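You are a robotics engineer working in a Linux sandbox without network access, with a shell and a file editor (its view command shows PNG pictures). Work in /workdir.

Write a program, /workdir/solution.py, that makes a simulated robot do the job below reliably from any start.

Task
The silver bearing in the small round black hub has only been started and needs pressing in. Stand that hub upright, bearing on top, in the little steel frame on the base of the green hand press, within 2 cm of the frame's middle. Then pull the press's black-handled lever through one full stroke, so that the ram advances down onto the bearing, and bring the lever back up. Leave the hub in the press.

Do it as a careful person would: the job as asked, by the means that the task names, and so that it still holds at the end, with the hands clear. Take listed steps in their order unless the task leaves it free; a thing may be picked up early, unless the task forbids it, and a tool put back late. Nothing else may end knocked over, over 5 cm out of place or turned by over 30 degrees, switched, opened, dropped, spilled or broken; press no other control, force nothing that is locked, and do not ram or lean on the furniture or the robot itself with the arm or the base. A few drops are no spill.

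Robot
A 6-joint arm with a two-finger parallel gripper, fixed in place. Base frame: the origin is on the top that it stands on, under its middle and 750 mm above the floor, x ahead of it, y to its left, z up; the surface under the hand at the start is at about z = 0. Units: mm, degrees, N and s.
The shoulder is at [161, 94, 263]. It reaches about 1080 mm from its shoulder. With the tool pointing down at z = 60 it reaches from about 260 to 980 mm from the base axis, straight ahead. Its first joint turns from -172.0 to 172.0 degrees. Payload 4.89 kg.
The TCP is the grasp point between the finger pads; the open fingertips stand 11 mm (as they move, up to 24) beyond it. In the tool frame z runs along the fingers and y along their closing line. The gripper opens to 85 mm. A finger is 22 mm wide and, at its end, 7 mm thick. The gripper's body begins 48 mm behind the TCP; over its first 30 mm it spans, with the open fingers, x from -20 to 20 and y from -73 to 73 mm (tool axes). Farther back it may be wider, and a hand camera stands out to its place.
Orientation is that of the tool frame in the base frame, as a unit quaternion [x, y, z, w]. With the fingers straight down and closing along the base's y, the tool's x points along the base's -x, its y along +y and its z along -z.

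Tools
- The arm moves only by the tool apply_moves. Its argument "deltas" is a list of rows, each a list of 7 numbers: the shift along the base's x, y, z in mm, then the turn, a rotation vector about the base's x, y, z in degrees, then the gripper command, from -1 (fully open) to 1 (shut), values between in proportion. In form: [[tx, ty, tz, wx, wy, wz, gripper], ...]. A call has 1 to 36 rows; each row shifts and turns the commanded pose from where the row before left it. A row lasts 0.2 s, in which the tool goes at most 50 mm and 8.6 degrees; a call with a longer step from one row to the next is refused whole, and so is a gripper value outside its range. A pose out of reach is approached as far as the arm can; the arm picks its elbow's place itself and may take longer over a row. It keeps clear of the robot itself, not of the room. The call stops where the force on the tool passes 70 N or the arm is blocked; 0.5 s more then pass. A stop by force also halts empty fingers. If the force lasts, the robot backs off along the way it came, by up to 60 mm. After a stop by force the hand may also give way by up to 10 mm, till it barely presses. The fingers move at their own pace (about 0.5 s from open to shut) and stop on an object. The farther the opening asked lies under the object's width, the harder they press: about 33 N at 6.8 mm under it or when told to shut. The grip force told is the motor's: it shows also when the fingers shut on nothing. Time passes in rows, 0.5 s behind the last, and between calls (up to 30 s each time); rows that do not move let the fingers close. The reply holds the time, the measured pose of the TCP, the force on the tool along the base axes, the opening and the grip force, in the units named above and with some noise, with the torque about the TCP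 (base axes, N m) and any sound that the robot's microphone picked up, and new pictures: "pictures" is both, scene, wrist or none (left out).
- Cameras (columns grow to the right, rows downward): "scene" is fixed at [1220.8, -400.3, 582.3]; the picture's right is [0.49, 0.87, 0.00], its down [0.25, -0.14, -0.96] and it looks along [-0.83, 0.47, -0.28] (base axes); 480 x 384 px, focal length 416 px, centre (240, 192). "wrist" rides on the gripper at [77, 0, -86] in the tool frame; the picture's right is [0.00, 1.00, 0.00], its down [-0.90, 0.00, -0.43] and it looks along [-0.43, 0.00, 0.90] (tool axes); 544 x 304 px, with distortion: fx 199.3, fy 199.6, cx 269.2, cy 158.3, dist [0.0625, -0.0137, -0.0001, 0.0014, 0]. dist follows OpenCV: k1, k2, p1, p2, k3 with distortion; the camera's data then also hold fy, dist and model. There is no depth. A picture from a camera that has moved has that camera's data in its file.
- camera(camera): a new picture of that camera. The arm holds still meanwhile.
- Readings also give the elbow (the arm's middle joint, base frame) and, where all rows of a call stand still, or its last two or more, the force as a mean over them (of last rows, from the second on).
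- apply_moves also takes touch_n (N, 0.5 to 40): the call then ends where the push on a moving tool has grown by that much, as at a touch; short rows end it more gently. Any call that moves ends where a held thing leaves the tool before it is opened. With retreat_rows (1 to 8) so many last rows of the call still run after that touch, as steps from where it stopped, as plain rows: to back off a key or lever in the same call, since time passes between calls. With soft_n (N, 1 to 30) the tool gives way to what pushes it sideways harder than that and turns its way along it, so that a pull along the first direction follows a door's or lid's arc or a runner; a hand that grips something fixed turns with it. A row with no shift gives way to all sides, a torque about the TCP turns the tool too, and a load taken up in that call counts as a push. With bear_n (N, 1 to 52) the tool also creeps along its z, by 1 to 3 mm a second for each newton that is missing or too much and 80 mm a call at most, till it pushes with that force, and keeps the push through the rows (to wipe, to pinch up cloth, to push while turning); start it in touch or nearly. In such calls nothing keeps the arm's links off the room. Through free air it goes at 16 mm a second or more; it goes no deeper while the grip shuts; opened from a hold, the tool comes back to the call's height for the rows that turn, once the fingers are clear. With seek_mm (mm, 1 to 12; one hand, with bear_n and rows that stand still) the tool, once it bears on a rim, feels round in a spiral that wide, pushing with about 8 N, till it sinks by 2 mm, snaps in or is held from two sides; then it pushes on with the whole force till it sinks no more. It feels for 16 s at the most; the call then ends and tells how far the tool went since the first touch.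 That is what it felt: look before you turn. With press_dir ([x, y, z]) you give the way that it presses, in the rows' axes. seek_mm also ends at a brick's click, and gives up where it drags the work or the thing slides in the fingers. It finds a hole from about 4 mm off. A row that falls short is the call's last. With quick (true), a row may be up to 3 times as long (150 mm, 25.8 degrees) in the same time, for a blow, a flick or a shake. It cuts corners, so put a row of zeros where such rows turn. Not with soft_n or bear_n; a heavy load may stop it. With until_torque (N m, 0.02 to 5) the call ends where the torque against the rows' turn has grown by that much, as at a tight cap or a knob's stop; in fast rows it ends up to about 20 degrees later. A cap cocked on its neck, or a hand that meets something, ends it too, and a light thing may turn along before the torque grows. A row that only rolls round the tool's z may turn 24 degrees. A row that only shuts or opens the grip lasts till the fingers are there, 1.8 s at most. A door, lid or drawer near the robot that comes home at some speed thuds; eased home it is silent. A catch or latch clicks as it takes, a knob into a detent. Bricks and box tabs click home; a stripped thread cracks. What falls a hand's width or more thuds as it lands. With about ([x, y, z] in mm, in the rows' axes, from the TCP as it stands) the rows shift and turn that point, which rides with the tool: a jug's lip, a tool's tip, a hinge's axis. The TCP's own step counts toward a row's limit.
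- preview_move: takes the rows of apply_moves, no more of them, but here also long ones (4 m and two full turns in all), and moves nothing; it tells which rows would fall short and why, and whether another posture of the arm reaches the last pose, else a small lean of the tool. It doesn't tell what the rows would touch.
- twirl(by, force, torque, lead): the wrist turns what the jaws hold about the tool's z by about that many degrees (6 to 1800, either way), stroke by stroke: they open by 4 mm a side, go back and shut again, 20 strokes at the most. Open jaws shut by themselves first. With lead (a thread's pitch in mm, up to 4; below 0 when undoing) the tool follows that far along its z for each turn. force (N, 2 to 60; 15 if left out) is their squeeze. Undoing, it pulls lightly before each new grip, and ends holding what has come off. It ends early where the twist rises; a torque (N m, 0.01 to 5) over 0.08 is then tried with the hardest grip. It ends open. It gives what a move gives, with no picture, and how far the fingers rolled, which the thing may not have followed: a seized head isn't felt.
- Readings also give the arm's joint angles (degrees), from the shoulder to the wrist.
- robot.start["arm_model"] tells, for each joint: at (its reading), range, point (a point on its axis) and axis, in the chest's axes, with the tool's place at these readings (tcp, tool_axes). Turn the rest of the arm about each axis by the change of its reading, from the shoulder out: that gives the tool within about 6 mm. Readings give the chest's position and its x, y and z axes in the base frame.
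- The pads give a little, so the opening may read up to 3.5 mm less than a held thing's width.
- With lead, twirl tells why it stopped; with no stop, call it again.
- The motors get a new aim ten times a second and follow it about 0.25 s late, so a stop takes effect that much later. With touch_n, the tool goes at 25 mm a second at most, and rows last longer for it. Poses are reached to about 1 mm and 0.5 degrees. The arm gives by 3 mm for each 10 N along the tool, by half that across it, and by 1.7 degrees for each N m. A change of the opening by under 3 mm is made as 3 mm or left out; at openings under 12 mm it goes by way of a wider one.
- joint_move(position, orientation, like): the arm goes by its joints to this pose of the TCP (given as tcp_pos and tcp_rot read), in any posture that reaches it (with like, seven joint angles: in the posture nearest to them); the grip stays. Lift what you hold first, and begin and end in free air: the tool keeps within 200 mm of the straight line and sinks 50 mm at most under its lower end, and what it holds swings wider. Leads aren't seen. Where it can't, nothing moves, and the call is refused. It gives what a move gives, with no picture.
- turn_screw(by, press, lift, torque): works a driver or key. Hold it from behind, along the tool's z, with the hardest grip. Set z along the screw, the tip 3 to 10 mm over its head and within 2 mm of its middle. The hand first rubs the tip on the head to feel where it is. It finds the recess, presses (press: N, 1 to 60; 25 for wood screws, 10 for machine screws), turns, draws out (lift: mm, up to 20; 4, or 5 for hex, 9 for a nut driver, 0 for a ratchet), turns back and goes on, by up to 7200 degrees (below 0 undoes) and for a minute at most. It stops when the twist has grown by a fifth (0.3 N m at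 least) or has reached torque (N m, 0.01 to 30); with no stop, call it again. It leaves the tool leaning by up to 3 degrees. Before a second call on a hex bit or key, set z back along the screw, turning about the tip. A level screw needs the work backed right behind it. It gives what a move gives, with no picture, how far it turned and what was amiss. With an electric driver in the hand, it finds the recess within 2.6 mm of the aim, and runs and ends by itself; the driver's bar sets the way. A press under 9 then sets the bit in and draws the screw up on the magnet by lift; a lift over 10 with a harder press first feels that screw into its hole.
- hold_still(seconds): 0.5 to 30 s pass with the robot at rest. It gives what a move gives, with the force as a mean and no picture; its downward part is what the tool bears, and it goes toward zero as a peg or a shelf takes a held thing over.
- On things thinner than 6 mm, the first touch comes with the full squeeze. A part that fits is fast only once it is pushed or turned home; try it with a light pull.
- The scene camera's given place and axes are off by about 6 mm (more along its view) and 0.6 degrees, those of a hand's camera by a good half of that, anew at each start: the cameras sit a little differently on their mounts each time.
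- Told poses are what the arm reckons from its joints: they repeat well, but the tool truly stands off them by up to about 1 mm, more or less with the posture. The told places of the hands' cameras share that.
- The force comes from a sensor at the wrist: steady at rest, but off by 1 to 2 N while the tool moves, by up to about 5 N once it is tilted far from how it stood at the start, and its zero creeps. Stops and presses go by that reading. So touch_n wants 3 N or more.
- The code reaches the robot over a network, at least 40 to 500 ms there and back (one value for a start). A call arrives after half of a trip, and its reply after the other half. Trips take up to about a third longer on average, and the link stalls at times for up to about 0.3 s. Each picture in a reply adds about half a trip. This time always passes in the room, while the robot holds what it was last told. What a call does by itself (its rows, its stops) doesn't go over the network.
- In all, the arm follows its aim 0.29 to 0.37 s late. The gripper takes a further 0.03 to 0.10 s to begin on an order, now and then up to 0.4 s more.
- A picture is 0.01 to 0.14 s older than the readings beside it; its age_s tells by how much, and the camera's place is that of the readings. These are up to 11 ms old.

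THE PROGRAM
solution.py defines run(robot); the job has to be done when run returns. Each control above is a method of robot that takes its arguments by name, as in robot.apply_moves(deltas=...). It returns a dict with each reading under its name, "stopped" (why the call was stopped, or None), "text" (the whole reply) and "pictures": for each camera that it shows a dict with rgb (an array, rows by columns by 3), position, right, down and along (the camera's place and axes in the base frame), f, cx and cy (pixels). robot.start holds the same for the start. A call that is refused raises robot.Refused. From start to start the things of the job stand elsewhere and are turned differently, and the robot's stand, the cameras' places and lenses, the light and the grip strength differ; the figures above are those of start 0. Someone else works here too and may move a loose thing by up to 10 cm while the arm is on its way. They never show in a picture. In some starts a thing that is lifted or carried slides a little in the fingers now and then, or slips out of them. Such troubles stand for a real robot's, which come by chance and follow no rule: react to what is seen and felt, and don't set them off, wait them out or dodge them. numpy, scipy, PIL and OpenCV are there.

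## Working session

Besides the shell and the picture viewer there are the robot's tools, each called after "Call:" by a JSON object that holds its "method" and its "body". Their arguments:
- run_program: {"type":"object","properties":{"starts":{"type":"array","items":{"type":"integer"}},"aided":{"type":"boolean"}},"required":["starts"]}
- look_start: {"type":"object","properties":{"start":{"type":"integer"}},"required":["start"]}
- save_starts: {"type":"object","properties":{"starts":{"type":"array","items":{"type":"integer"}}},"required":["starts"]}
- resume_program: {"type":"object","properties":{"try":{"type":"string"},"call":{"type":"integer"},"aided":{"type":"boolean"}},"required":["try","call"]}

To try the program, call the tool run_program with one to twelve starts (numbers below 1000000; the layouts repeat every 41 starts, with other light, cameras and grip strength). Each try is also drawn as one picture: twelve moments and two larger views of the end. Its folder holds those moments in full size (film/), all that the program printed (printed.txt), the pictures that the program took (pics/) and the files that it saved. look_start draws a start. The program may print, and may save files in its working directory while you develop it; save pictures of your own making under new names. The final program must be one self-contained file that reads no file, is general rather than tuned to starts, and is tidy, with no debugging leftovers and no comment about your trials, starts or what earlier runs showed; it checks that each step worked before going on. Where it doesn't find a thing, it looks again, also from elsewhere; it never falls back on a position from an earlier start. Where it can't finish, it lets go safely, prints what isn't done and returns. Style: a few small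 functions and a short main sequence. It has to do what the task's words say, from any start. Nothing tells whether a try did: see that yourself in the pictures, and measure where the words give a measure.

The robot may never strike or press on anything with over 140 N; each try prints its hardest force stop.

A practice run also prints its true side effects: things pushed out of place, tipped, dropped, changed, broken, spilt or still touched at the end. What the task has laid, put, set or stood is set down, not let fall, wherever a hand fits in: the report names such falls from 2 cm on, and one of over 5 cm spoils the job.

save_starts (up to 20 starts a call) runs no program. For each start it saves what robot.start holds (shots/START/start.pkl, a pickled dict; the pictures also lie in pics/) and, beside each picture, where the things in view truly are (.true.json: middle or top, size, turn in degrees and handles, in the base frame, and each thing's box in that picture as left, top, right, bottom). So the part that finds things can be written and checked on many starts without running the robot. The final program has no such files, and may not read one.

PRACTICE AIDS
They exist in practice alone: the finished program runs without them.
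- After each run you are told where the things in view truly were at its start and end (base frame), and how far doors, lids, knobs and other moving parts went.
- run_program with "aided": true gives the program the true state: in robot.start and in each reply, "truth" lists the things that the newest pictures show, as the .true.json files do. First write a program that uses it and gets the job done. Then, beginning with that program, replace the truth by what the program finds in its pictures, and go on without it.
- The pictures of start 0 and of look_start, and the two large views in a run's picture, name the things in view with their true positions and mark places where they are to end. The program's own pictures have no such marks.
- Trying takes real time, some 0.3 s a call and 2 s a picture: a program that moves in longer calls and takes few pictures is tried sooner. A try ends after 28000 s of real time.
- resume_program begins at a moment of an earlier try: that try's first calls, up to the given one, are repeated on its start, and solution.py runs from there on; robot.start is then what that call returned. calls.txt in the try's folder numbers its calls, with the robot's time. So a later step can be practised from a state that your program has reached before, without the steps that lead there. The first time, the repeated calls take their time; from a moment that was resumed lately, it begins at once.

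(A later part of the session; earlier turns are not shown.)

```bash
cd /workdir && sed -n 260,720p main.py
```

```text
    axes = np.array([view["right"], view["down"], view["along"]])
    right, down, along = Rot.from_rotvec(error[3:], degrees=True).as_matrix() @ axes
    return dict(view, position=view["position"] + error[:3] @ axes, right=right, down=down, along=along)


def without(view, bodies, margin):
    """The view with NaN where it shows any of the convex bodies, which are given by points."""
    hidden = np.zeros(view["rgb"].shape[:2], np.uint8)
    for points in bodies:
        cv2.fillConvexPoly(hidden, cv2.convexHull(np.int32(project(view, points).round())), 1)
    rgb = np.array(view["rgb"], np.float32)
    rgb[cv2.dilate(hidden, None, iterations=margin) > 0] = np.nan
    return dict(view, rgb=rgb)


def balanced(view):
    """The red, green and blue layers, rid of the camera's colour cast."""
    rgb = np.float32(view["rgb"]) + 1
    soft = cv2.GaussianBlur(rgb, (5, 5), 2)
    return cv2.split(rgb / np.nanmedian(soft / soft.mean(2, keepdims=True), (0, 1)))


def peak(scores):
    """Where the scores are highest, in fractions of cells from their middle, and that score."""
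    i, j = np.add(np.unravel_index(scores[1:-1, 1:-1].argmax(), np.subtract(scores.shape, 2)), 1)
    rest = [0.5 * (a - c) / min(a - 2 * b + c, -1e-9)
            for a, b, c in (scores[i - 1:i + 2, j], scores[i, j - 1:j + 2])]
    return [i, j] + np.clip(rest, -1, 1) - np.subtract(scores.shape, 1) / 2, scores[i, j]


def match(views, layers, pattern, centre, reach, step, yaw=0.0):
    """Where around a centre a level pattern fits the views best, and how well (0 to 1)."""
    half = len(pattern) // 2
    span = step * np.arange(-int(reach / step) - half, int(reach / step) + half + 1)
    points = level(span, span, 0) @ turn(yaw).T + centre
    total = count = 0
    for view, layer in zip(views, layers):
        patch = sample(view, layer, points)
        seen = cv2.erode(np.uint8(np.isfinite(patch)), np.ones(pattern.shape))[half:-half, half:-half]
        fit = cv2.matchTemplate(np.nan_to_num(patch), np.float32(pattern), cv2.TM_CCOEFF_NORMED)
        total, count = total + seen * fit.clip(0, 1) ** 2, count + seen
    cells, score = peak(np.sqrt(total / np.maximum(count, 0.4 * len(views))))
    return centre + turn(yaw) @ [*(step * cells), 0], score


# ---------------------------------------------------------------- finding the press

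def guess_press(views):
    """The rough origin and yaw at which the press's shape covers the green of the views."""
    masks, column = [], np.array([np.mean(COLUMN[0]), 0, 0])
    for view in views:
        r, g, b = (np.log(cv2.GaussianBlur(c, (3, 3), 2) + 4) for c in balanced(view))
        green = (g - r > 0.15) & (g - b > 0.3 * (g - r)) & (g - b < 1.2 * (g - r))
        masks.append(cv2.blur(np.float32(green), (3, 3)))

    def share(boxes, poses):
        c, s = np.cos(np.radians(poses[:, 2:])), np.sin(np.radians(poses[:, 2:]))
        u, v, z = (fill(boxes, 22) - column).T
        points = np.stack([poses[:, :1] + c * u - s * v, poses[:, 1:2] + s * u + c * v, z + 0 * c], -1)
        return np.mean([np.nan_to_num(sample(*pair, points)).mean(1) for pair in zip(views, masks)], 0)

    body = [(*BASE[:2], (22, 22)), COLUMN, HEAD]
    around = [((-85, 150), (v, v), (12, 12)) for v in (-72, 72)] + [((u, u), (-72, 72), (12, 12)) for u in (-85, 150)]
    poses = lattice(np.arange(-100, 1100, 12), np.arange(-1000, 1000, 12), [0]).reshape(-1, 3)
    poses = poses[np.argsort(-share([COLUMN], poses))[:200]]
    near = np.arange(-12, 13, 2)
    for steps in lattice([0], [0], np.arange(-180, 180, 10)), lattice(near, near, near):
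        poses = (poses[:, None] + steps.reshape(-1, 3)).reshape(-1, 3)
        poses = poses[[np.argmax(share(body, poses) - 0.4 * share(around, poses))]]
    x, y, yaw = poses[0]
    return [x, y, 0] - turn(yaw) @ column, yaw


def see_frame(view, reach, yaw=0.0):
    """The middle of the steel frame's rim, a grey square on green, and how well it fits."""
    r, g, b = balanced(view)
    span = np.arange(-34, 35)
    square = np.clip(np.abs(np.abs(lattice(span, span)).max(-1) - 25.3) - 2.3, 0, 1)
    return match([view], [(g - (2 * r + b) / 3) / (g + 20)], cv2.GaussianBlur(square, (0, 0), 1.2),
                 np.array([0, 0, RIM_Z]), reach, 1.0, yaw)


def find_press(arm):
    """Sets the arm's frame on the press, looking from high up until the steel frame shows."""
    pictures = list(arm.robot.start["pictures"].values())
    for aside in (0, 20, -20, 45, -45, 70, -70):
        origin, _ = guess_press(pictures)
        bearing = np.clip(np.degrees(np.arctan2(origin[1], origin[0])) + aside, -75, 75)
        camera = turn(bearing) @ [np.clip(np.linalg.norm(origin) - 170, 400, 600), 0, 600]
        pictures += arm.pictures_from([viewpoint(arm.local(camera), 180 + bearing - arm.yaw, 0)])
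        arm.shift_frame(*guess_press([arm.view(p) for p in pictures]))
        middle, score = see_frame(arm.view(pictures[-1]), 30)
        if score > 0.55:
            arm.shift_frame(middle * [1, 1, 0], -360 * round(arm.yaw / 360))
            return
    raise Setback("the press was not found")


def align(arm, pictures):
    """Refines the press's frame and the hand camera's mount until all views of the rim agree."""
    views = [arm.view(p) for p in pictures]
    seen = [(view, middle) for view in views for middle, score in [see_frame(view, 15)] if score > 0.7]
    if len(seen) < 4:
        raise Setback("the press's steel frame was not seen clearly")

    def ray(view, point):
        d = point - view["position"]
        return np.array([d @ view["right"], d @ view["down"]]) / np.linalg.norm(d)

    def misfit(x):
        rays = [(ray(view, middle) - ray(remounted(view, x[2:]), [*x[:2], RIM_Z])) / 0.002 for view, middle in seen]
        return np.concatenate([*rays, x[2:5] / 2.5, x[5:] / 0.4])

    x = optimize.least_squares(misfit, np.zeros(8), loss="soft_l1", f_scale=2).x
    yaws = np.arange(-10, 10.5, 1.0)
    fits = [sum(see_frame(view, 15, yaw)[1] for view, _ in seen) for yaw in yaws]
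    near = np.abs(yaws - yaws[np.argmax(fits)]) <= 3
    a, b, _ = np.polyfit(yaws[near], np.array(fits)[near], 2)
    arm.shift_frame(np.array([*x[:2], 0]), np.clip(-b / (2 * a), -12, 12))
    arm.mount_error += x[2:]


# ---------------------------------------------------------------- finding the hub and what is around it

def circles(sizes, phase=0.0):
    """Points round an upright axis, for each radius and height."""
    angle = np.radians(np.arange(0, 360, 10) + phase)
    return np.concatenate([np.column_stack([r * np.cos(angle), r * np.sin(angle), z + 0 * angle]) for r, z in sizes])


def brightness(view):
    return np.log(view["rgb"].mean(2) + 12)


def edge_field(grey):
    """Edges as complex numbers at twice their normal's angle, evened out for contrast."""
    down, right = np.gradient(grey)
    power = down ** 2 + right ** 2
    nearby = cv2.GaussianBlur(np.nan_to_num(power), (0, 0), 2.2)
    return (right + 1j * down) ** 2 * ((power + 1e-9) * (nearby + 0.02 ** 2)) ** -0.5


def spot_hub(views, rise, step=1.5):
    """How well, and where, the views show the upright hub's round edges at a height."""
    us, vs = np.arange(MAP_U[0], MAP_U[-1], step), np.arange(MAP_V[0], MAP_V[-1], step)
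    span = np.arange(-24, 24.1, step) + 1e-6
    around, scores = span + 1j * span[:, None], 0
    for (radius, _, top), weight in zip(STARTED, (0.25, 0.25, 0.5)):
        fields = np.array([edge_field(sample(view, brightness(view), level(us, vs, rise + top))) for view in views])
        field = np.nansum(fields, 0) / np.maximum(np.isfinite(fields).sum(0), 0.5 * len(views))
        ring = np.exp(-(np.abs(around) - radius) ** 2 / 2)
        ring = weight * ring / ring.sum() * around / around.conj()
        scores = scores + cv2.filter2D(field.real, -1, ring.real) + cv2.filter2D(field.imag, -1, ring.imag)
    i, j = np.unravel_index(scores.argmax(), scores.shape)
    return scores[i, j], np.array([us[i], vs[j], rise])


def hub_outline(view, foot, shape):
    """The points of the hub's edges that a view can see, and what the edge field holds there."""
    sizes = [shape[0][:2], shape[1][:2], *[(r, top) for r, _, top in (*shape, shape[2])], (BORE, shape[2][2])]
    points = circles(sizes)
    x, y, z = (points + (view["position"] - foot - points) * np.arange(0.005, 0.3, 0.005)[:, None, None]).T
    hidden = np.any([(np.hypot(x, y) < r) & (z > bottom) & (z < top) for r, bottom, top in shape], (0, 2))
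    normal = (project(view, circles(sizes, 3) + foot) - project(view, circles(sizes, -3) + foot)) @ [1j, -1]
    return points[~hidden], (normal / normal.conj())[~hidden]


def fit_hub(views, foot, reach, shape=STARTED):
    """Fits the hub's outline near a place; gives the fit's worth, the foot and the axis."""
    fields = [edge_field(cv2.GaussianBlur(brightness(view), (3, 3), 0.8)) for view in views]
    outlines = [hub_outline(view, foot, shape) for view in views]
    top = np.array([0, 0, shape[2][2]])
    sight = np.mean([view["position"] for view in views], 0) - foot - top

    def placed(guesses, points):
        axes = Rot.from_rotvec(np.pad(guesses[:, 3:], ((0, 0), (0, 1))), degrees=True).as_matrix()
        shift = guesses[:, None, :3] @ [[1, 0, 0], [0, 1, 0], sight / sight[2]]
        return (points - top) @ axes.transpose(0, 2, 1) + top + foot + shift

    def worth(guesses):
        votes = np.hstack([sum(sample(view, np.float32(part(field)), placed(guesses, points)) * part(wanted)
                               for part in (np.real, np.imag))
                           for view, field, (points, wanted) in zip(views, fields, outlines)])
        return np.nansum(votes, 1) / (np.isfinite(votes).sum(1) + 10) - PRIOR * np.linalg.norm(guesses[:, 2:], axis=1)

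    span, fine = np.arange(-reach, reach + 0.1), [0, -0.5, 0.5]
    tilts = np.arange(-15, 16, 2.5)
    close = lattice(fine, fine, [0, -1, 1], [0, -1, 1], [0, -1, 1])
    best = np.zeros(5)
    for steps in (lattice(span, span, [0, -5, 5], [0], [0]), close, lattice([0], [0], range(-6, 7, 2), tilts, tilts),
                  close, close, close, close / 2):
        guesses = best + steps.reshape(-1, 5)
        best = guesses[worth(guesses).argmax()]
    bottom, above = placed(best[None], np.array([[0, 0, 0], [0, 0, 1]]))[0]
    return worth(best[None])[0], bottom, above - bottom


def agreement(views):
    """How well the views' textures agree at each height over each cell of the map."""
    layers, volume = [], []
    for view in views:
        grey = brightness(view)
        detail = cv2.GaussianBlur(grey, (5, 5), 0.7) - cv2.GaussianBlur(grey, (9, 9), 1.8)
        layers.append(detail / np.sqrt(cv2.GaussianBlur(detail ** 2, (7, 7), 1.5) + 0.008 ** 2))
    for z in MAP_Z:
        points = level(MAP_U, MAP_V, z)
        stack = np.array([sample(*pair, points) for pair in zip(views, layers)])
        others, power = np.float32(np.isfinite(stack).sum(0) - 1), np.nansum(stack ** 2, 0)
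        shared, most = (cv2.GaussianBlur(a, (0, 0), 1.6) for a in (np.nansum(stack, 0) ** 2 - power, others * power))
        volume.append(shared / (most + 3))
    return np.array(volume)


def height_map(views):
    """The height of whatever stands on each cell, by semi-global matching."""
    cost = -agreement(views)
    cost[0] -= 0.03
    total = np.zeros_like(cost)
    for axis, way in (1, 1), (1, -1), (2, 1), (2, -1):
        lines, sums = (np.moveaxis(a, axis, 0)[::way] for a in (cost, total))
        best = np.zeros_like(lines[0])
        for line, out in zip(lines, sums):
            best -= best.min(0)
            best = line + np.minimum(best, ndimage.minimum_filter1d(best, 3, 0) + 0.08).clip(max=0.7)
            out += best
    seen = sum(np.isfinite(sample(view, brightness(view), level(MAP_U, MAP_V, 40))) for view in views) >= 3
    return np.where(seen, trimmed(views, ndimage.minimum_filter(MAP_Z[total.argmin(0)], 3)), UNSEEN_HEIGHT)


def trimmed(views, heights):
    """The heights without the fringe of dark bench that matching adds to bright things."""
    tops = level(MAP_U, MAP_V, 0) + heights[..., None] * UP[:3]
    tones = np.array([sample(view, brightness(view), tops) for view in views])
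    tone = np.nansum(tones, 0) / np.maximum(np.isfinite(tones).sum(0), 1)
    fringe = np.maximum(tone, np.median(tone[heights == 0])) < ndimage.maximum_filter(tone, 11) - 0.5
    return ndimage.grey_opening(np.where(fringe, ndimage.minimum_filter(heights, 7), heights), 3)


class Room:
    """The free space around the press: how far each place is from everything but the hub."""
    VOXEL = 2 * CELL

    def __init__(self, arm, views, hub):
        heights = height_map(views)
        u, v, _ = np.moveaxis(level(MAP_U, MAP_V, 0), 2, 0)
        off_base = np.max([BASE[0][0] - u, u - BASE[0][1] - 20, np.abs(v) - BASE[1][1]], 0)
        on_press = (off_base < 2) | (off_base < 14) & (heights <= BASE[2][1])
        self.arm, self.heights = arm, heights * (np.hypot(u - hub[0], v - hub[1]) > 22)
        tops = ndimage.maximum_filter(np.where((self.heights > 8) & ~on_press, self.heights + 5, -99), 2)[::2, ::2]
        places = lattice(MAP_U[::2], MAP_V[::2], np.arange(-12, 460, self.VOXEL))
        solid = places[..., 2] <= np.maximum(tops, -12)[..., None]
        for box in BASE, COLUMN, HEAD, RAM, *LEVER:
            low, high = np.transpose(box)
            solid |= ((places >= low - 1) & (places <= high + 1)).all(-1)
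        self.corner = places[0, 0, 0].copy()
        self.field = self.VOXEL * (ndimage.distance_transform_edt(~solid) - ndimage.distance_transform_edt(solid) + solid)

    def distance(self, points):
        cells = np.moveaxis((points - self.corner) / self.VOXEL, -1, 0)
        return ndimage.map_coordinates(self.field, cells, order=1, mode="nearest").min(-1)

    def clearance(self, poses):
        """The room left round hand and wrist in each pose; far below zero if out of reach."""
        poses = np.array(poses)
        axes = attitude(poses).as_matrix().transpose(0, 2, 1)
        body = np.array([turn(a) @ [38, 0, z] for a in range(0, 360, 30) for z in range(-180, -89, 15)])
        wrist, reached = self.arm.wrist(poses)
        gaps = [self.distance(points @ axes + poses[:, None, :3]) - margin
                for points, margin in ((fill(finger_boxes(AJAR), 11), 0), (fill(HAND, 16), 3), (body, 3))]
        return np.min([*gaps, self.distance(wrist) - 55], 0) - 1000 * ~reached

    def best(self, poses, enough, cost):
        """The pose in reach with enough clearance at the least cost, and its clearance. Poses like
        those that have failed count as tighter."""
        gaps, counted = self.clearance(poses), 0
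        for _ in range(15):
            for failed in self.arm.failed[counted:]:
                gaps -= 8 * (np.linalg.norm(poses - failed, axis=1) < 22)
            counted, index = len(self.arm.failed), np.argmax(np.minimum(gaps, enough) - cost)
            if gaps[index] < -12 or self.arm.reaches(poses[index] + 50 * UP, poses[index]):
                return poses[index], gaps[index]
            gaps -= 1000 * (np.linalg.norm(poses - poses[index], axis=1) < 22)
        return poses[index], -np.inf

    def bare_spots(self):
        bare = ndimage.distance_transform_edt(np.pad(self.heights < 7, 1))[1:-1, 1:-1] * CELL > 28
        spots = level(MAP_U, MAP_V, 0)[::7, ::7][bare[::7, ::7]]
        return spots[(spots[:, 0] > -400) & (spots[:, 0] < -60) & (np.abs(spots[:, 1]) < 260)]

    def route(self, goal):
        """A low, free way for the hand to a goal, if need be round the front of the press."""
        ways, ends = [], [self.arm.pose, goal]
        for lift in 0, 15, 30, 50, 80, 120, 170, 250:
            z = min(end[2] for end in ends) + lift
            a, b = (end + UP * max(z - end[2], 0) for end in ends)
            for front in np.inf, -110, -170:
                ways.append([a, *(shifted(p, [min(front - p[0], 0)]) for p in (a, b)), b, goal])

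        def cost(way):
            gaps = self.clearance(subdivide([self.arm.pose, *way], 15)) - 10 * self.arm.holds()
            length = np.linalg.norm(np.diff([self.arm.pose, *way], axis=0)[:, :3], axis=1).sum()
            return np.exp(-gaps.clip(-30) / 4).sum() + 0.006 * length

        ways = [[b for a, b in zip([None, *way], way) if not np.array_equal(a, b)] for way in ways]
        for way in sorted(ways, key=cost)[:6]:
            if self.arm.reaches(*way):
                return way
        self.arm.failed.append(goal - 50 * UP)
        raise Setback("the arm finds no way there")


def survey(arm, room, attempt):
    """Pictures from a ring over the bench before the press and from a row along its right side;
    each attempt looks from other places."""
    poses = []
    for k, angle in enumerate(np.radians(np.arange(-100, 260, 30))):
        u, v = -180 + 140 * np.cos(angle), -15 + 195 * np.sin(angle)
        poses.append(viewpoint([u, v, 400 + 30 * (k % 2)], 90, 18 - 14 * np.sin(angle)))
    for k, u in enumerate(range(-290, -40, 60)):
        poses.append(viewpoint([u, -155 - 65 * (k % 2), 400], 0, 28 - 8 * k))
    poses = shifted(np.array(poses), [(0, 0, 0), (0, 15, 0), (-30, -15, 0), (0, 30, 40)][attempt % 4])
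    poses = poses[arm.wrist(poses)[1]]
    if room:
        arm.move(*room.route(poses[0]))
    arm.width = OPEN
    return arm.pictures_from(poses)


def close_poses():
    """Two near views of the steel frame, from the side and from the front."""
    return [viewpoint([-100, -130, 250], 55, 50), viewpoint([-120, 0, 220], 0, 50)]


def locate_hub(arm, pictures):
    """The hub's foot, and the room around it."""
    views = [arm.view(p) for p in pictures]
    score, hub = max((spot_hub(views, rise) for rise in (0, 14, SEAT[2])), key=lambda found: found[0])
    if score < 0.45:
        raise Setback("no upright hub is in sight")
    return hub, Room(arm, views, hub)


def inspect_seat(arm):
    """The hub's foot if it shows in the press, whether it is seated, and whether it is pressed."""
    arm.width = OPEN
    views = [arm.view(p) for p in arm.pictures_from(close_poses()[::-1])]
    started, pressed = (fit_hub(views, SEAT, 12, shape) for shape in (STARTED, PRESSED))
    worth, foot, axis = max(started, pressed, key=lambda fit: fit[0])
    if worth < SEEN:
        return None, False, False
    return foot, np.abs(foot - SEAT).max() < 4 and np.hypot(*axis[:2]) < 0.1, pressed[0] > started[0]


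# ---------------------------------------------------------------- moving the hub

def way_out(pose):
    """From a grasp up into free air; from under the press's head, low and backward."""
    if np.hypot(*pose[:2]) > 60 or pose[4] < LEAN - 10:
        return [pose + 50 * UP]
    return [shifted(pose, turn(pose[3]) @ by) for by in ([0, 0, 20], [-35, 0, 22], [-70, 0, 28])]


def choose_grasp(room, hub):
    """A leaning grasp if there is room for one, else a steep one."""
    poses = grasps(hub, np.arange(-30, 125, 5), [LEAN])
    pose, gap = room.best(poses, 16, 0.02 * np.abs(poses[:, 3]))
    if gap < 4:
        poses = grasps(hub, np.arange(-60, 300, 5), [-20, -10, 0, 10, 20, 30])
        pose, gap = room.best(poses, 14, 0.015 * np.abs(poses[:, 3] - 45) + 0.05 * np.abs(poses[:, 4] - 10))
    if gap < -12:
        raise Setback("there is no room for the fingers around the hub")
    return pose


def pick(arm, room, hub):
    """Takes the hub by its boss and lifts it."""
    pose = choose_grasp(room, hub)
    arm.width = AJAR
    arm.move(*room.route(way_out(pose)[-1]))
    worth, now, _ = fit_hub([arm.view(arm.picture())], hub, 10)
    if worth < SEEN or np.linalg.norm((now - hub)[:2]) > 6:
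        raise Setback("the hub is not where it was")
    pose = shifted(pose, (now - hub)[:2])
    arm.move(*way_out(pose)[::-1], pose, step=10, touch_n=8)
    arm.grip(SHUT)
    if abs(arm.reply["gripper_width"] - BOSS_WIDTH) > 4:
        raise Setback("the fingers did not close on the hub's boss")
    arm.move(*way_out(pose), step=20)


def carry(arm, room, pose):
    """Brings the hub before the place that a grasp belongs to; gives that grasp, set right by
    how the hub now sits in the fingers."""
    arm.move(*room.route(way_out(pose)[-1]), step=25)
    here = arm.measured()
    foot = (here - grasps([0, 0, 0], here[3:4], here[4:])[0])[:3]
    worth, now, _ = fit_hub([arm.view(arm.picture())], foot, 10)
    return shifted(pose, (foot - now)[:2]) if worth > SEEN else pose


def lower(arm, pose):
    """Lowers the hub until it rests; gives how far above the pose that was."""
    if not arm.feel(pose - 5 * UP, step=2, touch_n=4):
        raise Setback("the hub found nothing to stand on")
    return arm.measured()[2] - pose[2]


def release(arm):
    arm.grip(AJAR)
    arm.move(*way_out(arm.pose), step=15)


def put_aside(arm, room, hub):
    """Stands the hub on a bare spot where a leaning hand can take it; gives that spot."""
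    poses = grasps(room.bare_spots(), np.arange(-15, 125, 15), [LEAN])
    if not len(poses):
        raise Setback("there is no bare spot on the bench to change the grip")
    detour = np.linalg.norm(poses[:, :2] - hub[:2], axis=1) + np.linalg.norm(poses[:, :2] - [-80, 0], axis=1)
    leaning, gap = room.best(poses, 10, 0.012 * detour + 0.01 * np.abs(poses[:, 3]))
    if gap < 4:
        raise Setback("there is no room on the bench to change the grip")
    spot = (leaning - grasps([0, 0, 0], [leaning[3]], [LEAN])[0])[:3]
    poses = grasps(spot, np.arange(-60, 300, 5), [arm.pose[4]])
    pose = carry(arm, room, room.best(poses, 7, 0.05 * np.abs(poses[:, 3] - arm.pose[3]))[0])
    arm.move(pose + 18 * UP, step=15)
    lower(arm, pose)
    release(arm)
    return spot


def put_in_press(arm, room):
    """Stands the hub in the steel frame, trying beside the aim if it lands on the rim."""
    poses = grasps(SEAT, np.arange(-30, 31, 10), [LEAN])
    pose = carry(arm, room, room.best(poses, 0, 0.1 * np.abs(poses[:, 3]))[0])
    arm.move(*way_out(pose)[::-1], step=10, touch_n=8)
    aims, rests = [shifted(pose, aside) for aside in ([0, 0], [3, 0], [-3, 0], [0, 3], [0, -3], [6, 0], [-6, 0])], []
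    while len(rests) <= len(aims):
        aim = aims[len(rests) if len(rests) < len(aims) else np.argmax(np.less(rests, min(rests) + 2))]
        arm.move(arm.pose + UP * (aim[2] + 18 - arm.pose[2]), aim + 18 * UP, step=5)
        rests.append(lower(arm, aim))
        if rests[-1] < max(3.5, max(rests) - 4):
            break
    release(arm)


def back_off(arm):
    """Takes whatever is held back to where it was gripped, lets go and leaves."""
    try:
        if arm.holds():
            arm.feel(*arm.trail[::-1], step=10, touch_n=10)
    except Setback as setback:
        print(f"While backing off, {setback}.")
    arm.grip(max(arm.width, AJAR))
    arm.feel(*(way_out(arm.pose) if arm.pose[2] < 150 else [shifted(arm.pose, [-60])]), step=15)


def load_press(arm, pictures):
    """Gets the hub into the steel frame, looking afresh after every setback."""
    hub = room = None
    for attempt in range(8):
        try:
```

```bash
cd /workdir && sed -n 720,830p main.py; cat wrap.py; cat lg.sh
```

```text
        try:
            if hub is None:
                hub, room = locate_hub(arm, pictures or survey(arm, room, attempt))
            pick(arm, room, hub)
            if arm.pose[4] < LEAN - 10:
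                hub = put_aside(arm, room, hub)
            else:
                put_in_press(arm, room)
                hub, seated, _ = inspect_seat(arm)
                if seated:
                    return
        except Setback as setback:
            print(f"Looking again, as {setback}.")
            back_off(arm)
            hub = None
        pictures = []
    raise Setback("the hub could not be stood in the steel frame")


# ---------------------------------------------------------------- the lever

class Lever:
    """The press's lever, worked by its handle."""

    def __init__(self, arm):
        self.arm, self.angle, self.offset = arm, 0.0, np.zeros(3)
        for self.slant in 30, 40, 20, 50, 10:
            if arm.reaches(*on_handle([55, 30, 0, 30, 60, 80, BEARING_HOME + 6], self.slant)):
                return
        raise Setback("the arm cannot follow the lever")

    def take(self):
        self.arm.width = 60.0
        self.arm.move(*on_handle([55, 40, 30, 20, 12], self.slant))
        self.arm.move(*on_handle([6, 0], self.slant), step=15, touch_n=10)
        self.arm.grip(SHUT)
        if not self.arm.holds():
            raise Setback("the fingers missed the lever's handle")

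    def swing(self, end, **how):
        """Turns to an angle, easing any load across the arc; gives the resistance met there."""
        poses = on_handle(np.linspace(self.angle, end, int(abs(end - self.angle) / 3) + 2)[1:], self.slant)
        stopped = self.arm.feel(*shifted(poses, self.offset), **how)
        outward = (poses[-1, :3] - PIVOT) / HANDLE_RADIUS
        across = np.array([[0, 1, 0], outward])
        load = across @ self.arm.force()
        self.angle, self.offset = end, self.offset + 0.12 * (load - load.clip(-3, 3)) @ across
        return np.inf if stopped else self.arm.force() @ np.cross(*across)

    def pull(self):
        """Pulls until the resistance rises above that of the sliding bearing."""
        for angle in 3, *np.linspace(15, RAM_MEETS, 5):
            if self.swing(angle) > 25:
                return
        loads = []
        for angle in *np.arange(RAM_MEETS + 4, BEARING_HOME, 3), *np.arange(BEARING_HOME, LEVER_RANGE, 0.6):
            loads.append(self.swing(angle))
            if loads[-1] > (np.median(loads[1:5]) + 6 if angle > BEARING_HOME else 45):
                return

    def bring_back(self):
        for angle in np.linspace(self.angle, 6, 6)[1:]:
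            self.swing(angle)
        self.swing(-1, step=3, touch_n=8)
        self.arm.grip(60.0)
        self.arm.move(*on_handle([6, 12, 20, 30, 40, 55], self.slant), step=25)


def stroke(arm):
    """Pulls the lever down to its stop and brings it back up; tells whether that went through."""
    lever = Lever(arm)
    try:
        lever.take()
        lever.pull()
        lever.bring_back()
    except Setback as setback:
        print(f"The stroke broke off, as {setback}.")
        arm.grip(60.0)
        arm.move(*on_handle(np.linspace(lever.angle, 55, 6), lever.slant), step=25)
        return False
    return True


def run(robot):
    arm = Arm(robot)
    seated = pressed = False
    try:
        find_press(arm)
        pictures = survey(arm, None, 0) + arm.pictures_from(close_poses())
        align(arm, pictures)
        for _ in range(3):
            if not seated:
                load_press(arm, pictures)
            seated, pictures = True, []
            lever_up = stroke(arm)
            _, seated, pressed = inspect_seat(arm)
            if seated and pressed and lever_up:
                print("Done: the hub stands in the press, its bearing is pressed in and the lever is up.")
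                return
        raise Setback("the strokes of the lever did not finish the job")
    except (Setback, robot.Refused) as setback:
        print(f"Not done, as {setback}. Hub in the press: {seated}; bearing pressed in: {pressed}.")
        arm.aim_where_it_is()
        back_off(arm)


# ======== development logging ========
import pickle as _pk, time as _time, traceback as _tb
_L = []
def _log(*a):
    _L.append(" ".join(str(np.round(x, 1).tolist()) if isinstance(x, np.ndarray) else str(x) for x in a))
class _Robot:
    def __init__(s, r): s.r, s.start, s.Refused, s.n = r, r.start, r.Refused, 0
    def __getattr__(s, name):
        def call(**k):
            r = getattr(s.r, name)(**k); s.n += 1
            if name == 'camera':
                t = [(t['centre'], t.get('tilt')) for t in r.get('truth', []) if 'spindle' in t['name']]
                _log('   #', s.n, 'pic', t, '|', *[_A[0].local(np.array(c)) - [0, 0, 11] for c, _ in t])
            elif name == 'preview_move':
                _log('   #', s.n, 'preview', r['text'][:130])
            else:
                _log('   #', s.n, r['time_s'], len(k.get('deltas', [])), 'at', _A[0].local(np.array(r['tcp_pos'])), 'aim', _A[0].pose, 'g', r['grip_force'], 'F', np.array(r['ft_force']) @ turn(_A[0].yaw), 'w', r['gripper_width'], 'j', np.round(r['joint angles']).astype(int).tolist(), r['text'].split('time_s')[0].strip()[:170], {k: v for k, v in r.items() if k not in s.start and k not in ('stopped', 'mean force') and 'joints allow' not in k} or '')
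            return r
        return call
_A = []
_init = Arm.__init__
def _i(s, r): _A[:] = [s]; _init(s, r)
Arm.__init__ = _i
def _wrap(name, show):
    f = globals()[name]
    def g(*a, **k):
        t = _time.process_time()
        try: r = f(*a, **k)
        except Setback as e:
            _log(name, 'SETBACK', e); raise
        _log(name, *show(r, *a), f'({_time.process_time()-t:.1f}s)')
        return r
    globals()[name] = g
_S = []
_match = match
def match(*a, **k):
    r = _match(*a, **k); _S.append(r[1]); return r
def _loc(r, arm, pics):
    _pk.dump(dict(heights=r[1].heights, hub=r[0], origin=arm.origin, yaw=arm.yaw, mount=arm.mount_error), open(f'map{arm.robot.n:03d}.pkl', 'wb'))
    return [r[0], 'base', arm.origin + turn(arm.yaw) @ r[0]]
_wrap('fit_hub', lambda r, v, foot, *a: [len(v), 'near', foot, '->', r[1], 'tilt %.1f worth %.2f' % (np.degrees(np.arccos(r[2][2].clip(-1, 1))), r[0])]); _wrap('spot_hub', lambda r, *a: [r[1], '%.2f' % r[0]]); _wrap('locate_hub', _loc)
_wrap('find_press', lambda r, arm: [arm.origin, round(arm.yaw, 2), 'score %.2f' % _S[-1]])
_wrap('align', lambda r, arm, p: [arm.origin, round(arm.yaw, 2), arm.mount_error])
for _n in 'choose_grasp carry lower put_aside inspect_seat pick put_in_press stroke back_off'.split():
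    if _n in globals(): _wrap(_n, lambda r, *a: [r])
_best = Room.best
def _b(s, *a):
    r = _best(s, *a); _log('best', r[0], 'gap %.1f' % r[1], len(a[0])); return r
Room.best = _b
_run = run
def run(robot):
    try: _run(_Robot(robot))
    finally: open('log.txt', 'w').write("\n".join(_L) + "\n")
# compact log view
sed -n '/^align/,$p' runs/$1/log.txt | sed "s/\"joints allow[^]]*\],\? \?//; s/'mean force[^]]*\],\? \?//; s/{}//" | grep -v 'w 8[45]\.[0-9] j\|in reach\|^pick None\|^back_off\|^choose_grasp \[\|^locate_hub \[\|^carry \[\|^put_in_press N\|^stroke N\|^spot_hub.* 0\.[0-3]' | awk '/ pic /{p=$0;next} /^fit_hub|^spot_hub/{if(p){sub(/ pic \[\(\[[^]]*\],/," T tilt",p);$0=$0 p};p=""} {print}' | sed 's/ (\([0-9.]*\)s)//; s/\.0\([],]\)/\1/g; s/, /,/g; s/np\.//g' | awk -v m=$2 '{ if (m!="all" && $0 ~ /^   #.* j \[[^]]*\] *$/) next; if (m!="all" && $0 ~ /stopped in row/) next; if($0 ~ /preview/){n++;next} if(n){print "   (" n " previews short)";n=0} print}' | cut -c1-${3:-170}
```

```bash
cd /workdir && ls runs | tail -20; ls runs/012_start7 runs/012_start7/film; cat runs/012_start7/printed.txt | head -30
```

```text
010_start0
010_start1
010_start12
010_start22
011_start12
011_start18
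011_start2
011_start24
011_start4
011_start8
012_start10
012_start11
012_start13
012_start14
012_start15
012_start18
012_start3
012_start6
012_start7
012_start9
runs/012_start7:
calls.txt
film
film.png
log.txt
map063.pkl
map142.pkl
map207.pkl
map267.pkl
map326.pkl
map385.pkl
map444.pkl
pics
printed.txt
solution.py

runs/012_start7/film:
00_0s.png
01_24s.png
02_47s.png
03_76s.png
04_100s.png
05_127s.png
06_153s.png
07_191s.png
08_240s.png
09_298s.png
10_368s.png
11_439s.png
Looking again, as the fingers lost their hold.
Looking again, as the fingers lost their hold.
Looking again, as the hub is not where it was.
Looking again, as the hub is not where it was.
Looking again, as the hub is not where it was.
Looking again, as the hub is not where it was.
Looking again, as the hub is not where it was.
Not done, as the hub could not be stood in the steel frame. Hub in the press: False; bearing pressed in: False.
```

```bash
cd /workdir && bash lg.sh 012_start7 all 230 | head -70
```

```text
align [499.1,-370.7,0] -0.12 [1.4,0.5,1.8,0,-0.1,0.2]
spot_hub [-190.5,103.5,14] 0.49
best [-200.2,102.8,31,45,58] gap -4.0 31
best [-193.8,112.5,34.9,0,20] gap 2.1 432
   # 67 65.2 5 at [-193.9,112.7,84.7] aim [-193.8,112.5,84.9,0,20] g 0.0 F [0.2,-1.3,-0.3] w 42.0 j [-84,8,0,155,166,70,96]  
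fit_hub 1 near [-190.5,112.5,0] -> [-190.3,111.8,0] tilt 0.5 worth 0.98   # 68 T tilt 0)] | [-189.4,112.3,0]
   # 69 68.8 6 at [-193.3,111.8,35.1] aim [-193.5,111.8,34.9,0,20] g 0.0 F [-0.5,-1,0.1] w 42.0 j [-84,24,0,156,183,70,97]  
   # 70 70.4 1 at [-193.6,111.9,35.4] aim [-193.5,111.8,34.9,0,20] g 22.7 F [-0.9,0.7,3.2] w 30.8 j [-84,24,0,156,183,70,97]  
   # 71 71.9 3 at [-193.7,111.8,84.7] aim [-193.5,111.8,84.9,0,20] g 23.0 F [0.4,-0.1,-0.8] w 30.8 j [-84,8,0,155,166,70,97]  
best [-158,-135.7,31,90,58] gap 10.4 1820
best [-161.3,-122,34.9,0,20] gap 11.0 72
   # 75 76.0 11 at [-161.6,-122.4,84.7] aim [-161.3,-122,84.9,0,20] g 22.7 F [0.5,-0.9,-0.8] w 30.8 j [-83,28,0,119,150,70,97]  
fit_hub 1 near [-158.3,-122.4,49.8] -> [-157.7,-123.7,50.8] tilt 1.1 worth 1.01   # 76 T tilt 1)] | [-156.9,-122.6,48]
   # 77 78.0 3 at [-162,-120.8,52.7] aim [-161.9,-120.7,52.9,0,20] g 23.2 F [0.1,-0.8,0] w 30.8 j [-83,32,0,120,155,70,97]  
   # 78 80.8 12 at [-161.8,-120.9,36.7] aim [-161.9,-120.7,29.9,0,20] g 23.0 F [0.9,-0.5,0.2] w 30.8 j [-83,35,0,120,157,70,97]  {'stopped in row 11': "the force on the tool changed by as much as was asked; the commanded pose now 
lower 1.824848145341754
   # 79 82.2 1 at [-161.8,-120.8,36.7] aim [-161.9,-120.7,36.6,0,20] g 0.1 F [1,0.1,-0.2] w 42.8 j [-83,35,0,120,157,70,97]  
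   # 80 83.9 4 at [-161.9,-120.9,86.5] aim [-161.9,-120.7,86.6,0,20] g 0.0 F [-0.3,-1.4,0] w 42.8 j [-83,28,0,120,150,70,97]  
put_aside [-158,-122,0]
best [-158,-135.7,31,90,58] gap 10.4 31
   # 83 88.3 14 at [-158,-135.5,80.9] aim [-158,-135.7,81,90,58] g 0.0 F [-0.9,-0,3.5] w 42.5 j [-79,58,0,62,62,80,6]  
fit_hub 1 near [-158,-122,0] -> [-157.5,-122.5,2.5] tilt 0.7 worth 0.88   # 84 T tilt 0)] | [-157.9,-120.6,0]
   # 85 91.9 7 at [-157.2,-136.3,31.3] aim [-157.5,-136.1,31,90,58] g 0.0 F [-1.6,-0.2,3.9] w 42.5 j [-79,62,0,62,66,80,6]  
   # 86 93.2 1 at [-157.2,-136.4,31.4] aim [-157.5,-136.1,31,90,58] g 22.8 F [-1.5,-0.6,4.1] w 30.8 j [-79,62,0,62,66,80,6]  
   # 87 94.8 3 at [-157.3,-136.1,80.9] aim [-157.5,-136.1,81,90,58] g 18.5 F [-1.6,0.7,3.1] w 0.0 j [-79,58,0,62,62,80,6]  {'stopped in row 3': 'the held thing left the tool; the commanded pose is now the measured one'}
pick SETBACK the fingers lost their hold
   # 88 96.2 1 at [-157.3,-136.1,81.1] aim [-157.3,-136.1,80.9,89.9,58] g 0.1 F [-1.9,0.5,2.8] w 41.5 j [-79,58,0,62,62,80,6]  
   # 89 97.9 4 at [-157.1,-135.9,130.8] aim [-157.3,-136.1,130.9,89.9,58] g 0.1 F [-0.9,-0.4,3.1] w 41.5 j [-79,54,0,61,58,80,6]  
   # 91 100.4 6 at [-234,-242.6,286.3] aim [-234.3,-242.2,286.3,90,31.8] g 0.1 F [-0.5,-0.1,1.7] w 41.5 j [-85,41,0,54,64,87,5]  
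spot_hub [-163.5,-129,14] 0.49   # 142 T tilt 0)] | [-162.9,-126.6,0]
best [-163.5,-141.2,31,90,58] gap 9.7 31
   # 145 149.2 15 at [-163.3,-140.9,81.3] aim [-163.5,-141.2,81,90,58] g 0.1 F [-0.9,-0.4,3.6] w 42.0 j [-79,58,0,61,62,80,6]  
fit_hub 1 near [-163.5,-127.5,0] -> [-162.5,-128.5,2.5] tilt 0.7 worth 0.84   # 146 T tilt 0)] | [-162.9,-126.6,0]
   # 147 152.8 7 at [-162.4,-142.6,31.1] aim [-162.5,-142.1,31,90,58] g 0.1 F [-0.3,-0.3,3.9] w 42.0 j [-79,62,0,61,66,80,6]  
   # 148 154.8 1 at [-162.4,-142.6,31.2] aim [-162.5,-142.1,31,90,58] g 22.4 F [-0.3,-0,3.8] w 30.0 j [-79,62,0,61,66,80,6]  
   # 149 156.3 3 at [-162.3,-142,81.1] aim [-162.5,-142.1,81,90,58] g 22.6 F [-0.7,-0.5,2.6] w 29.5 j [-79,58,0,61,62,80,6]  
best [-13.7,0,56,0,58] gap 3.5 7
   # 152 159.7 16 at [-128.1,-50.8,95.1] aim [-83.7,0,84,0,58] g 17.7 F [0.7,-2.3,2.1] w 0.0 j [-90,34,0,112,106,44,41]  {'stopped in row 9': 'the held thing left the tool; the commanded pose is now the measured one'}
carry SETBACK the fingers lost their hold
put_in_press SETBACK the fingers lost their hold
   # 153 161.5 1 at [-128.2,-50.7,95] aim [-128.1,-50.8,95.1,31.9,58.2] g 0.0 F [-0.1,-1.9,2.7] w 41.5 j [-90,34,0,113,106,43,40]  
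   # 154 163.2 4 at [-128.2,-50.7,145.1] aim [-128.1,-50.8,145.1,31.9,58.2] g 0.2 F [-0.6,-1.3,2.8] w 41.5 j [-90,28,0,112,100,44,40]  
   # 156 166.3 9 at [-204.8,-197,326.7] aim [-204.3,-197.2,326.3,90,31.8] g 0.1 F [-0.3,0.3,1.6] w 41.5 j [-82,35,0,59,62,86,7]  
spot_hub [-193.5,285,14] 0.44   # 207 T tilt 126)] | [-88.9,-93.5,8]
best [-125.3,21.2,31,60,58] gap 1.0 31
best [-120.3,28.2,34.9,70,30] gap 4.1 432
   # 211 214.8 11 at [-120.5,28.9,85.3] aim [-120.3,28.2,84.9,70,30] g 0.0 F [-1.5,-0.8,0.7] w 42.0 j [-73,26,0,116,117,72,33]  
fit_hub 1 near [-118.5,33,0] -> [-116.8,29.8,0] tilt 0.0 worth 0.28   # 212 T tilt 126)] | [-88.9,-93.5,8]
pick SETBACK the hub is not where it was
   # 213 216.4 1 at [-120.5,28.4,85.4] aim [-120.3,28.2,84.9,70,30] g 0.1 F [-1.1,-0.8,0.7] w 42.0 j [-73,26,0,116,117,73,33]  
   # 214 218.2 4 at [-120.5,28.2,135.2] aim [-120.3,28.2,134.9,70,30] g 0.0 F [-1.4,-1,0.6] w 42.5 j [-73,20,0,114,110,73,33]  
   # 216 221.0 8 at [-204.7,-227,286.8] aim [-204.3,-227.2,286.3,90,31.8] g 0.0 F [-1.4,0.1,1.2] w 42.5 j [-82,40,0,56,65,86,7]  
spot_hub [-189,211.5,14] 0.42   # 267 T tilt 126)] | [-88.9,-93.5,8]
best [-162.2,-69,31,0,58] gap 8.0 31
   # 270 268.1 9 at [-162.7,-69.1,81.6] aim [-162.2,-69,81,0,58] g 0.1 F [1.3,-0.1,1.1] w 42.0 j [-98,34,0,133,155,33,75]  
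fit_hub 1 near [-148.5,-69,0] -> [-150.2,-71.5,0] tilt 0.7 worth 0.35   # 271 T tilt 126)] | [-88.9,-93.5,8]
pick SETBACK the hub is not where it was
   # 272 269.8 1 at [-162.3,-69,81.6] aim [-162.2,-69,81,0,58] g 0.1 F [1.3,-0.4,0.8] w 42.0 j [-98,34,0,133,155,33,75]  
   # 273 271.5 4 at [-162.3,-68.7,130.5] aim [-162.2,-69,131,0,58] g 0.2 F [0.5,-1.6,0.1] w 42.0 j [-98,26,0,133,146,33,75]  
   # 275 275.4 13 at [-204.4,-212.4,286.1] aim [-204.3,-212.2,286.3,90,31.8] g 0.0 F [-0.9,-0.4,1.4] w 42.0 j [-82,38,0,60,66,86,7]  
spot_hub [-294,-232.5,14] 0.42   # 326 T tilt 126)] | [-88.9,-93.5,8]
best [-162.1,-67.8,31,-5,58] gap 6.7 31
   # 329 323.3 9 at [-161.7,-67.4,80.9] aim [-162.1,-67.8,81,-5,58] g 0.1 F [1.2,-2.2,0.1] w 42.0 j [-98,36,0,136,167,32,84]  
fit_hub 1 near [-148.5,-69,0] -> [-150.2,-70.5,0] tilt 0.0 worth 0.31   # 330 T tilt 126)] | [-88.9,-93.5,8]
pick SETBACK the hub is not where it was
   # 331 324.9 1 at [-161.8,-67.5,80.6] aim [-162.1,-67.8,81,-5,58] g 0.1 F [1.2,-2,0.3] w 42.0 j [-98,36,0,136,166,32,84]  
   # 332 326.6 4 at [-162.1,-67.5,131.5] aim [-162.1,-67.8,131,-5,58] g 0.1 F [1.2,-1.9,0.7] w 42.0 j [-98,26,0,136,157,32,84]  
   # 334 330.7 14 at [-234.5,-242,286.5] aim [-234.3,-242.2,286.3,90,31.8] g 0.0 F [-0.9,-0.2,0.7] w 42.0 j [-85,41,0,54,64,87,4]  
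spot_hub [-294,-232.5,14] 0.40   # 385 T tilt 126)] | [-88.9,-93.5,8]
best [-162.2,-69,31,0,58] gap 8.0 31
```

```bash
cd /workdir && bash lg.sh 012_start9 all 230 | head -40
```

```text
align [499.1,-369.8,0] -0.54 [0.6,0.3,2.5,0.2,0,0.2]
spot_hub [-181.5,33,14] 0.48
best [-196.5,36.6,31,10,58] gap -4.2 31
best [-186.2,38.4,34.9,10,20] gap 5.3 432
   # 67 60.8 5 at [-185.8,38.2,84.9] aim [-186.2,38.4,84.9,10,20] g 0.0 F [0.4,-0.4,0.2] w 42.4 j [-84,14,0,142,156,70,86]  
fit_hub 1 near [-183,39,0] -> [-182.2,37.9,2.5] tilt 0.5 worth 0.99   # 68 T tilt 0)] | [-180.5,38.1,-0]
   # 69 64.2 6 at [-185.1,37.7,34.7] aim [-185.4,37.3,34.9,10,20] g 0.0 F [0.5,0.3,0.4] w 42.4 j [-84,25,0,143,167,70,86]  
   # 70 65.6 1 at [-185,37.5,35] aim [-185.4,37.3,34.9,10,20] g 39.6 F [0.2,0.2,0.7] w 30.4 j [-84,25,0,143,167,70,86]  
   # 71 67.1 3 at [-185.3,37.3,85.1] aim [-185.4,37.3,84.9,10,20] g 39.5 F [0.2,0.1,-1.1] w 30.4 j [-84,14,0,142,156,70,86]  
best [-158,-121.7,31,90,58] gap 9.9 1690
best [-161,-109.4,34.9,25,20] gap 8.6 72
   # 75 70.1 7 at [-161.2,-109.8,84.7] aim [-161,-109.4,84.9,25,20] g 40.1 F [0.5,0.7,-0.1] w 30.4 j [-83,28,0,115,137,71,72]  
fit_hub 1 near [-158.2,-108.4,49.8] -> [-158.9,-109.3,52.4] tilt 2.9 worth 0.86   # 76 T tilt 0)] | [-157.1,-107.7,50]
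   # 77 72.0 3 at [-160.3,-108.2,52.9] aim [-160.3,-108.5,52.9,25,20] g 39.9 F [0.7,0.2,0.3] w 30.4 j [-82,32,0,116,142,71,72]  
   # 78 75.1 12 at [-160,-108.4,35.2] aim [-160.3,-108.5,29.9,25,20] g 39.7 F [0.5,0.4,1] w 30.4 j [-82,34,0,116,145,71,72]  {'stopped in row 12': "the force on the tool changed by as much as was asked; the commanded pose now lies
lower 0.3248481453417469
   # 79 76.3 1 at [-160,-108.4,35.1] aim [-160.3,-108.5,35.1,25,20] g 0.2 F [0.3,0.4,0.6] w 42.0 j [-82,34,0,116,145,71,72]  
   # 80 78.0 4 at [-160,-108.5,85] aim [-160.3,-108.5,85.1,25,20] g 0.0 F [0.3,0.4,-0.1] w 42.0 j [-82,28,0,116,138,71,72]  
put_aside [-158,-108,0]
best [-156.8,-121.6,31,95,58] gap 10.1 31
   # 83 81.5 11 at [-156.8,-121.3,80.9] aim [-156.8,-121.6,81,95,58] g 0.1 F [-0.2,-0,-0.6] w 42.0 j [-77,56,0,65,64,83,4]  
fit_hub 1 near [-158,-108,0] -> [-155.4,-109.5,4.5] tilt 0.5 worth 0.93   # 84 T tilt 0)] | [-156.1,-106.7,-0]
   # 85 84.9 7 at [-154.2,-122.6,30.3] aim [-154.2,-123.1,31,95,58] g 0.1 F [-0.2,-0.1,-0.2] w 42.0 j [-77,61,0,64,67,83,4]  
   # 86 86.8 1 at [-154.2,-122.7,30.5] aim [-154.2,-123.1,31,95,58] g 40.3 F [-0.2,-0.3,-0.2] w 30.4 j [-77,61,0,64,67,83,4]  
   # 87 88.2 3 at [-154.2,-122.6,81] aim [-154.2,-123.1,81,95,58] g 39.6 F [-0,0.2,-1.4] w 30.4 j [-77,57,0,64,63,83,4]  
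best [-13.7,0,56,0,58] gap 3.5 7
   # 90 91.2 16 at [-127.6,-49.7,95.6] aim [-83.7,0,84,0,58] g 31.8 F [0,-0.8,0.6] w 0.0 j [-88,35,0,109,101,47,36]  {'stopped in row 9': 'the held thing left the tool; the commanded pose is now the measured one'}
carry SETBACK the fingers lost their hold
put_in_press SETBACK the fingers lost their hold
   # 91 92.9 1 at [-127.7,-49.7,95.6] aim [-127.6,-49.7,95.6,38.2,58.2] g 0.0 F [0.5,-0.5,0] w 41.6 j [-89,35,0,109,101,47,36]  
   # 92 94.5 4 at [-127.7,-49.6,145.1] aim [-127.6,-49.7,145.6,38.2,58.2] g 0.1 F [0.3,-0.2,-0.7] w 41.6 j [-89,30,0,108,94,47,36]  
   # 94 97.4 9 at [-234.9,-241.8,286] aim [-234.3,-242.2,286.3,90,31.8] g 0.0 F [0.1,-0.2,-0.3] w 41.6 j [-85,41,0,56,64,87,5]  
locate_hub SETBACK no upright hub is in sight
spot_hub [-292.5,-235.5,14] 0.41   # 197 T tilt 126)] | [-80.8,-34,8]
locate_hub SETBACK no upright hub is in sight
locate_hub SETBACK no upright hub is in sight
locate_hub SETBACK no upright hub is in sight
locate_hub SETBACK no upright hub is in sight
spot_hub [-292.5,-235.5,14] 0.40   # 414 T tilt 126)] | [-80.8,-34,8]
locate_hub SETBACK no upright hub is in sight
```

```bash
cd /workdir && grep -H "left the tool" runs/*/log.txt runs/*/printed.txt | sed 's/ j \[.*stopped/ stopped/; s/the held.*//; s/runs\///' | cut -c1-220; echo; for r in runs/01[012]_*; do echo -n "$r: "; grep -h "^put_aside\|^choose_grasp" $r/log.txt | sed 's/ ([0-9.]*s)//; s/choose_grasp/G/; s/put_aside/A/; s/\.[0-9]//g; s/, /,/g' | head -5 | tr '\n' ' '; echo; done
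```

```text
010_start12/log.txt:   # 237 252.4 35 at [-381.6, -122.1, 278.2] aim [-382.0, -122.0, 82.5, -60.0, 0.0] F [-0.2, 0.4, 0.0] w 0.0 stopped in row 28': '
011_start18/log.txt:   # 118 147.7 1 at [-190.7, -39.9, 162.7] aim [-190.7, -39.9, 163.9, 0.0, 75.0] F [2.2, 1.8, -0.6] w 0.0 stopped in row 1': '
011_start24/log.txt:   # 69 80.3 13 at [-112.7, -133.0, 131.0] aim [-83.7, 0.0, 84.0, 0.0, 58.0] F [-1.0, -0.3, 0.9] w 0.0 stopped in row 5': '
012_start7/log.txt:   # 87 94.8 3 at [-157.3, -136.1, 80.9] aim [-157.5, -136.1, 81.0, 90.0, 58.0] g 18.5 F [-1.6, 0.7, 3.1] w 0.0 stopped in row 3': '
012_start7/log.txt:   # 152 159.7 16 at [-128.1, -50.8, 95.1] aim [-83.7, 0.0, 84.0, 0.0, 58.0] g 17.7 F [0.7, -2.3, 2.1] w 0.0 stopped in row 9': '
012_start9/log.txt:   # 90 91.2 16 at [-127.6, -49.7, 95.6] aim [-83.7, 0.0, 84.0, 0.0, 58.0] g 31.8 F [0.0, -0.8, 0.6] w 0.0 stopped in row 9': '
005_start1/printed.txt:STOPPED stopped in row 5: 

runs/010_start0: G [-189,21,34,0,10] G [-142,-43,32,10,0] A [-368,-24,0] G [-381,-24,31,0,58] 
runs/010_start1: G [-162,-30,34,15,10] A [-102,-122,0] G [-104,-135,31,80,58] 
runs/010_start12: G [-81,4,32,175,0] A [-382,46,0] G [-380,45,34,150,10] A [-382,-24,0] G [-383,-25,34,45,10] 
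runs/010_start22: G [49,73,34,75,-10] A [-130,-10,0] G [-143,-10,31,0,58] 
runs/011_start12: G [-82,2,34,185,-10] A [-144,-164,0] G [-140,-177,31,105,58] 
runs/011_start18: G [-351,93,34,10,20] G [-397,181,31,0,58] 
runs/011_start2: G [-148,39,31,0,58] 
runs/011_start24: G [-192,124,34,0,10] A [-116,-164,0] G [-121,-176,31,65,58] G [-117,-168,31,55,58] 
runs/011_start4: G [-154,40,31,0,58] 
runs/011_start8: G [-21,88,34,90,-10] A [-102,-178,0] G [-108,-189,31,60,58] 
runs/012_start10: G [-194,58,34,-5,30] A [-144,46,0] G [-157,47,31,-5,58] 
runs/012_start11: G [-24,76,34,90,-20] G [6,81,34,75,-20] A [-130,18,0] G [-143,18,31,0,58] G [-138,21,31,0,58] 
runs/012_start13: G [-184,12,34,-5,10] G [-180,39,34,30,30] A [-116,-164,0] G [-121,-176,31,65,58] 
runs/012_start14: G [-191,19,34,5,30] A [-158,-122,0] G [-158,-135,31,90,58] 
runs/012_start15: G [-151,-166,34,55,20] A [-74,-206,0] G [-83,-215,31,45,58] 
runs/012_start18: G [-351,93,34,10,20] G [-368,-6,31,30,58] 
runs/012_start3: G [-190,-40,34,0,10] A [-144,-24,0] G [-157,-25,31,5,58] 
runs/012_start6: G [-139,114,34,65,20] A [-130,46,0] G [-135,33,31,65,58] 
runs/012_start7: G [-193,112,34,0,20] A [-158,-122,0] G [-158,-135,31,90,58] G [-163,-141,31,90,58] G [-120,28,34,70,30] 
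runs/012_start9: G [-186,38,34,10,20] A [-158,-108,0] G [-156,-121,31,95,58] 
```

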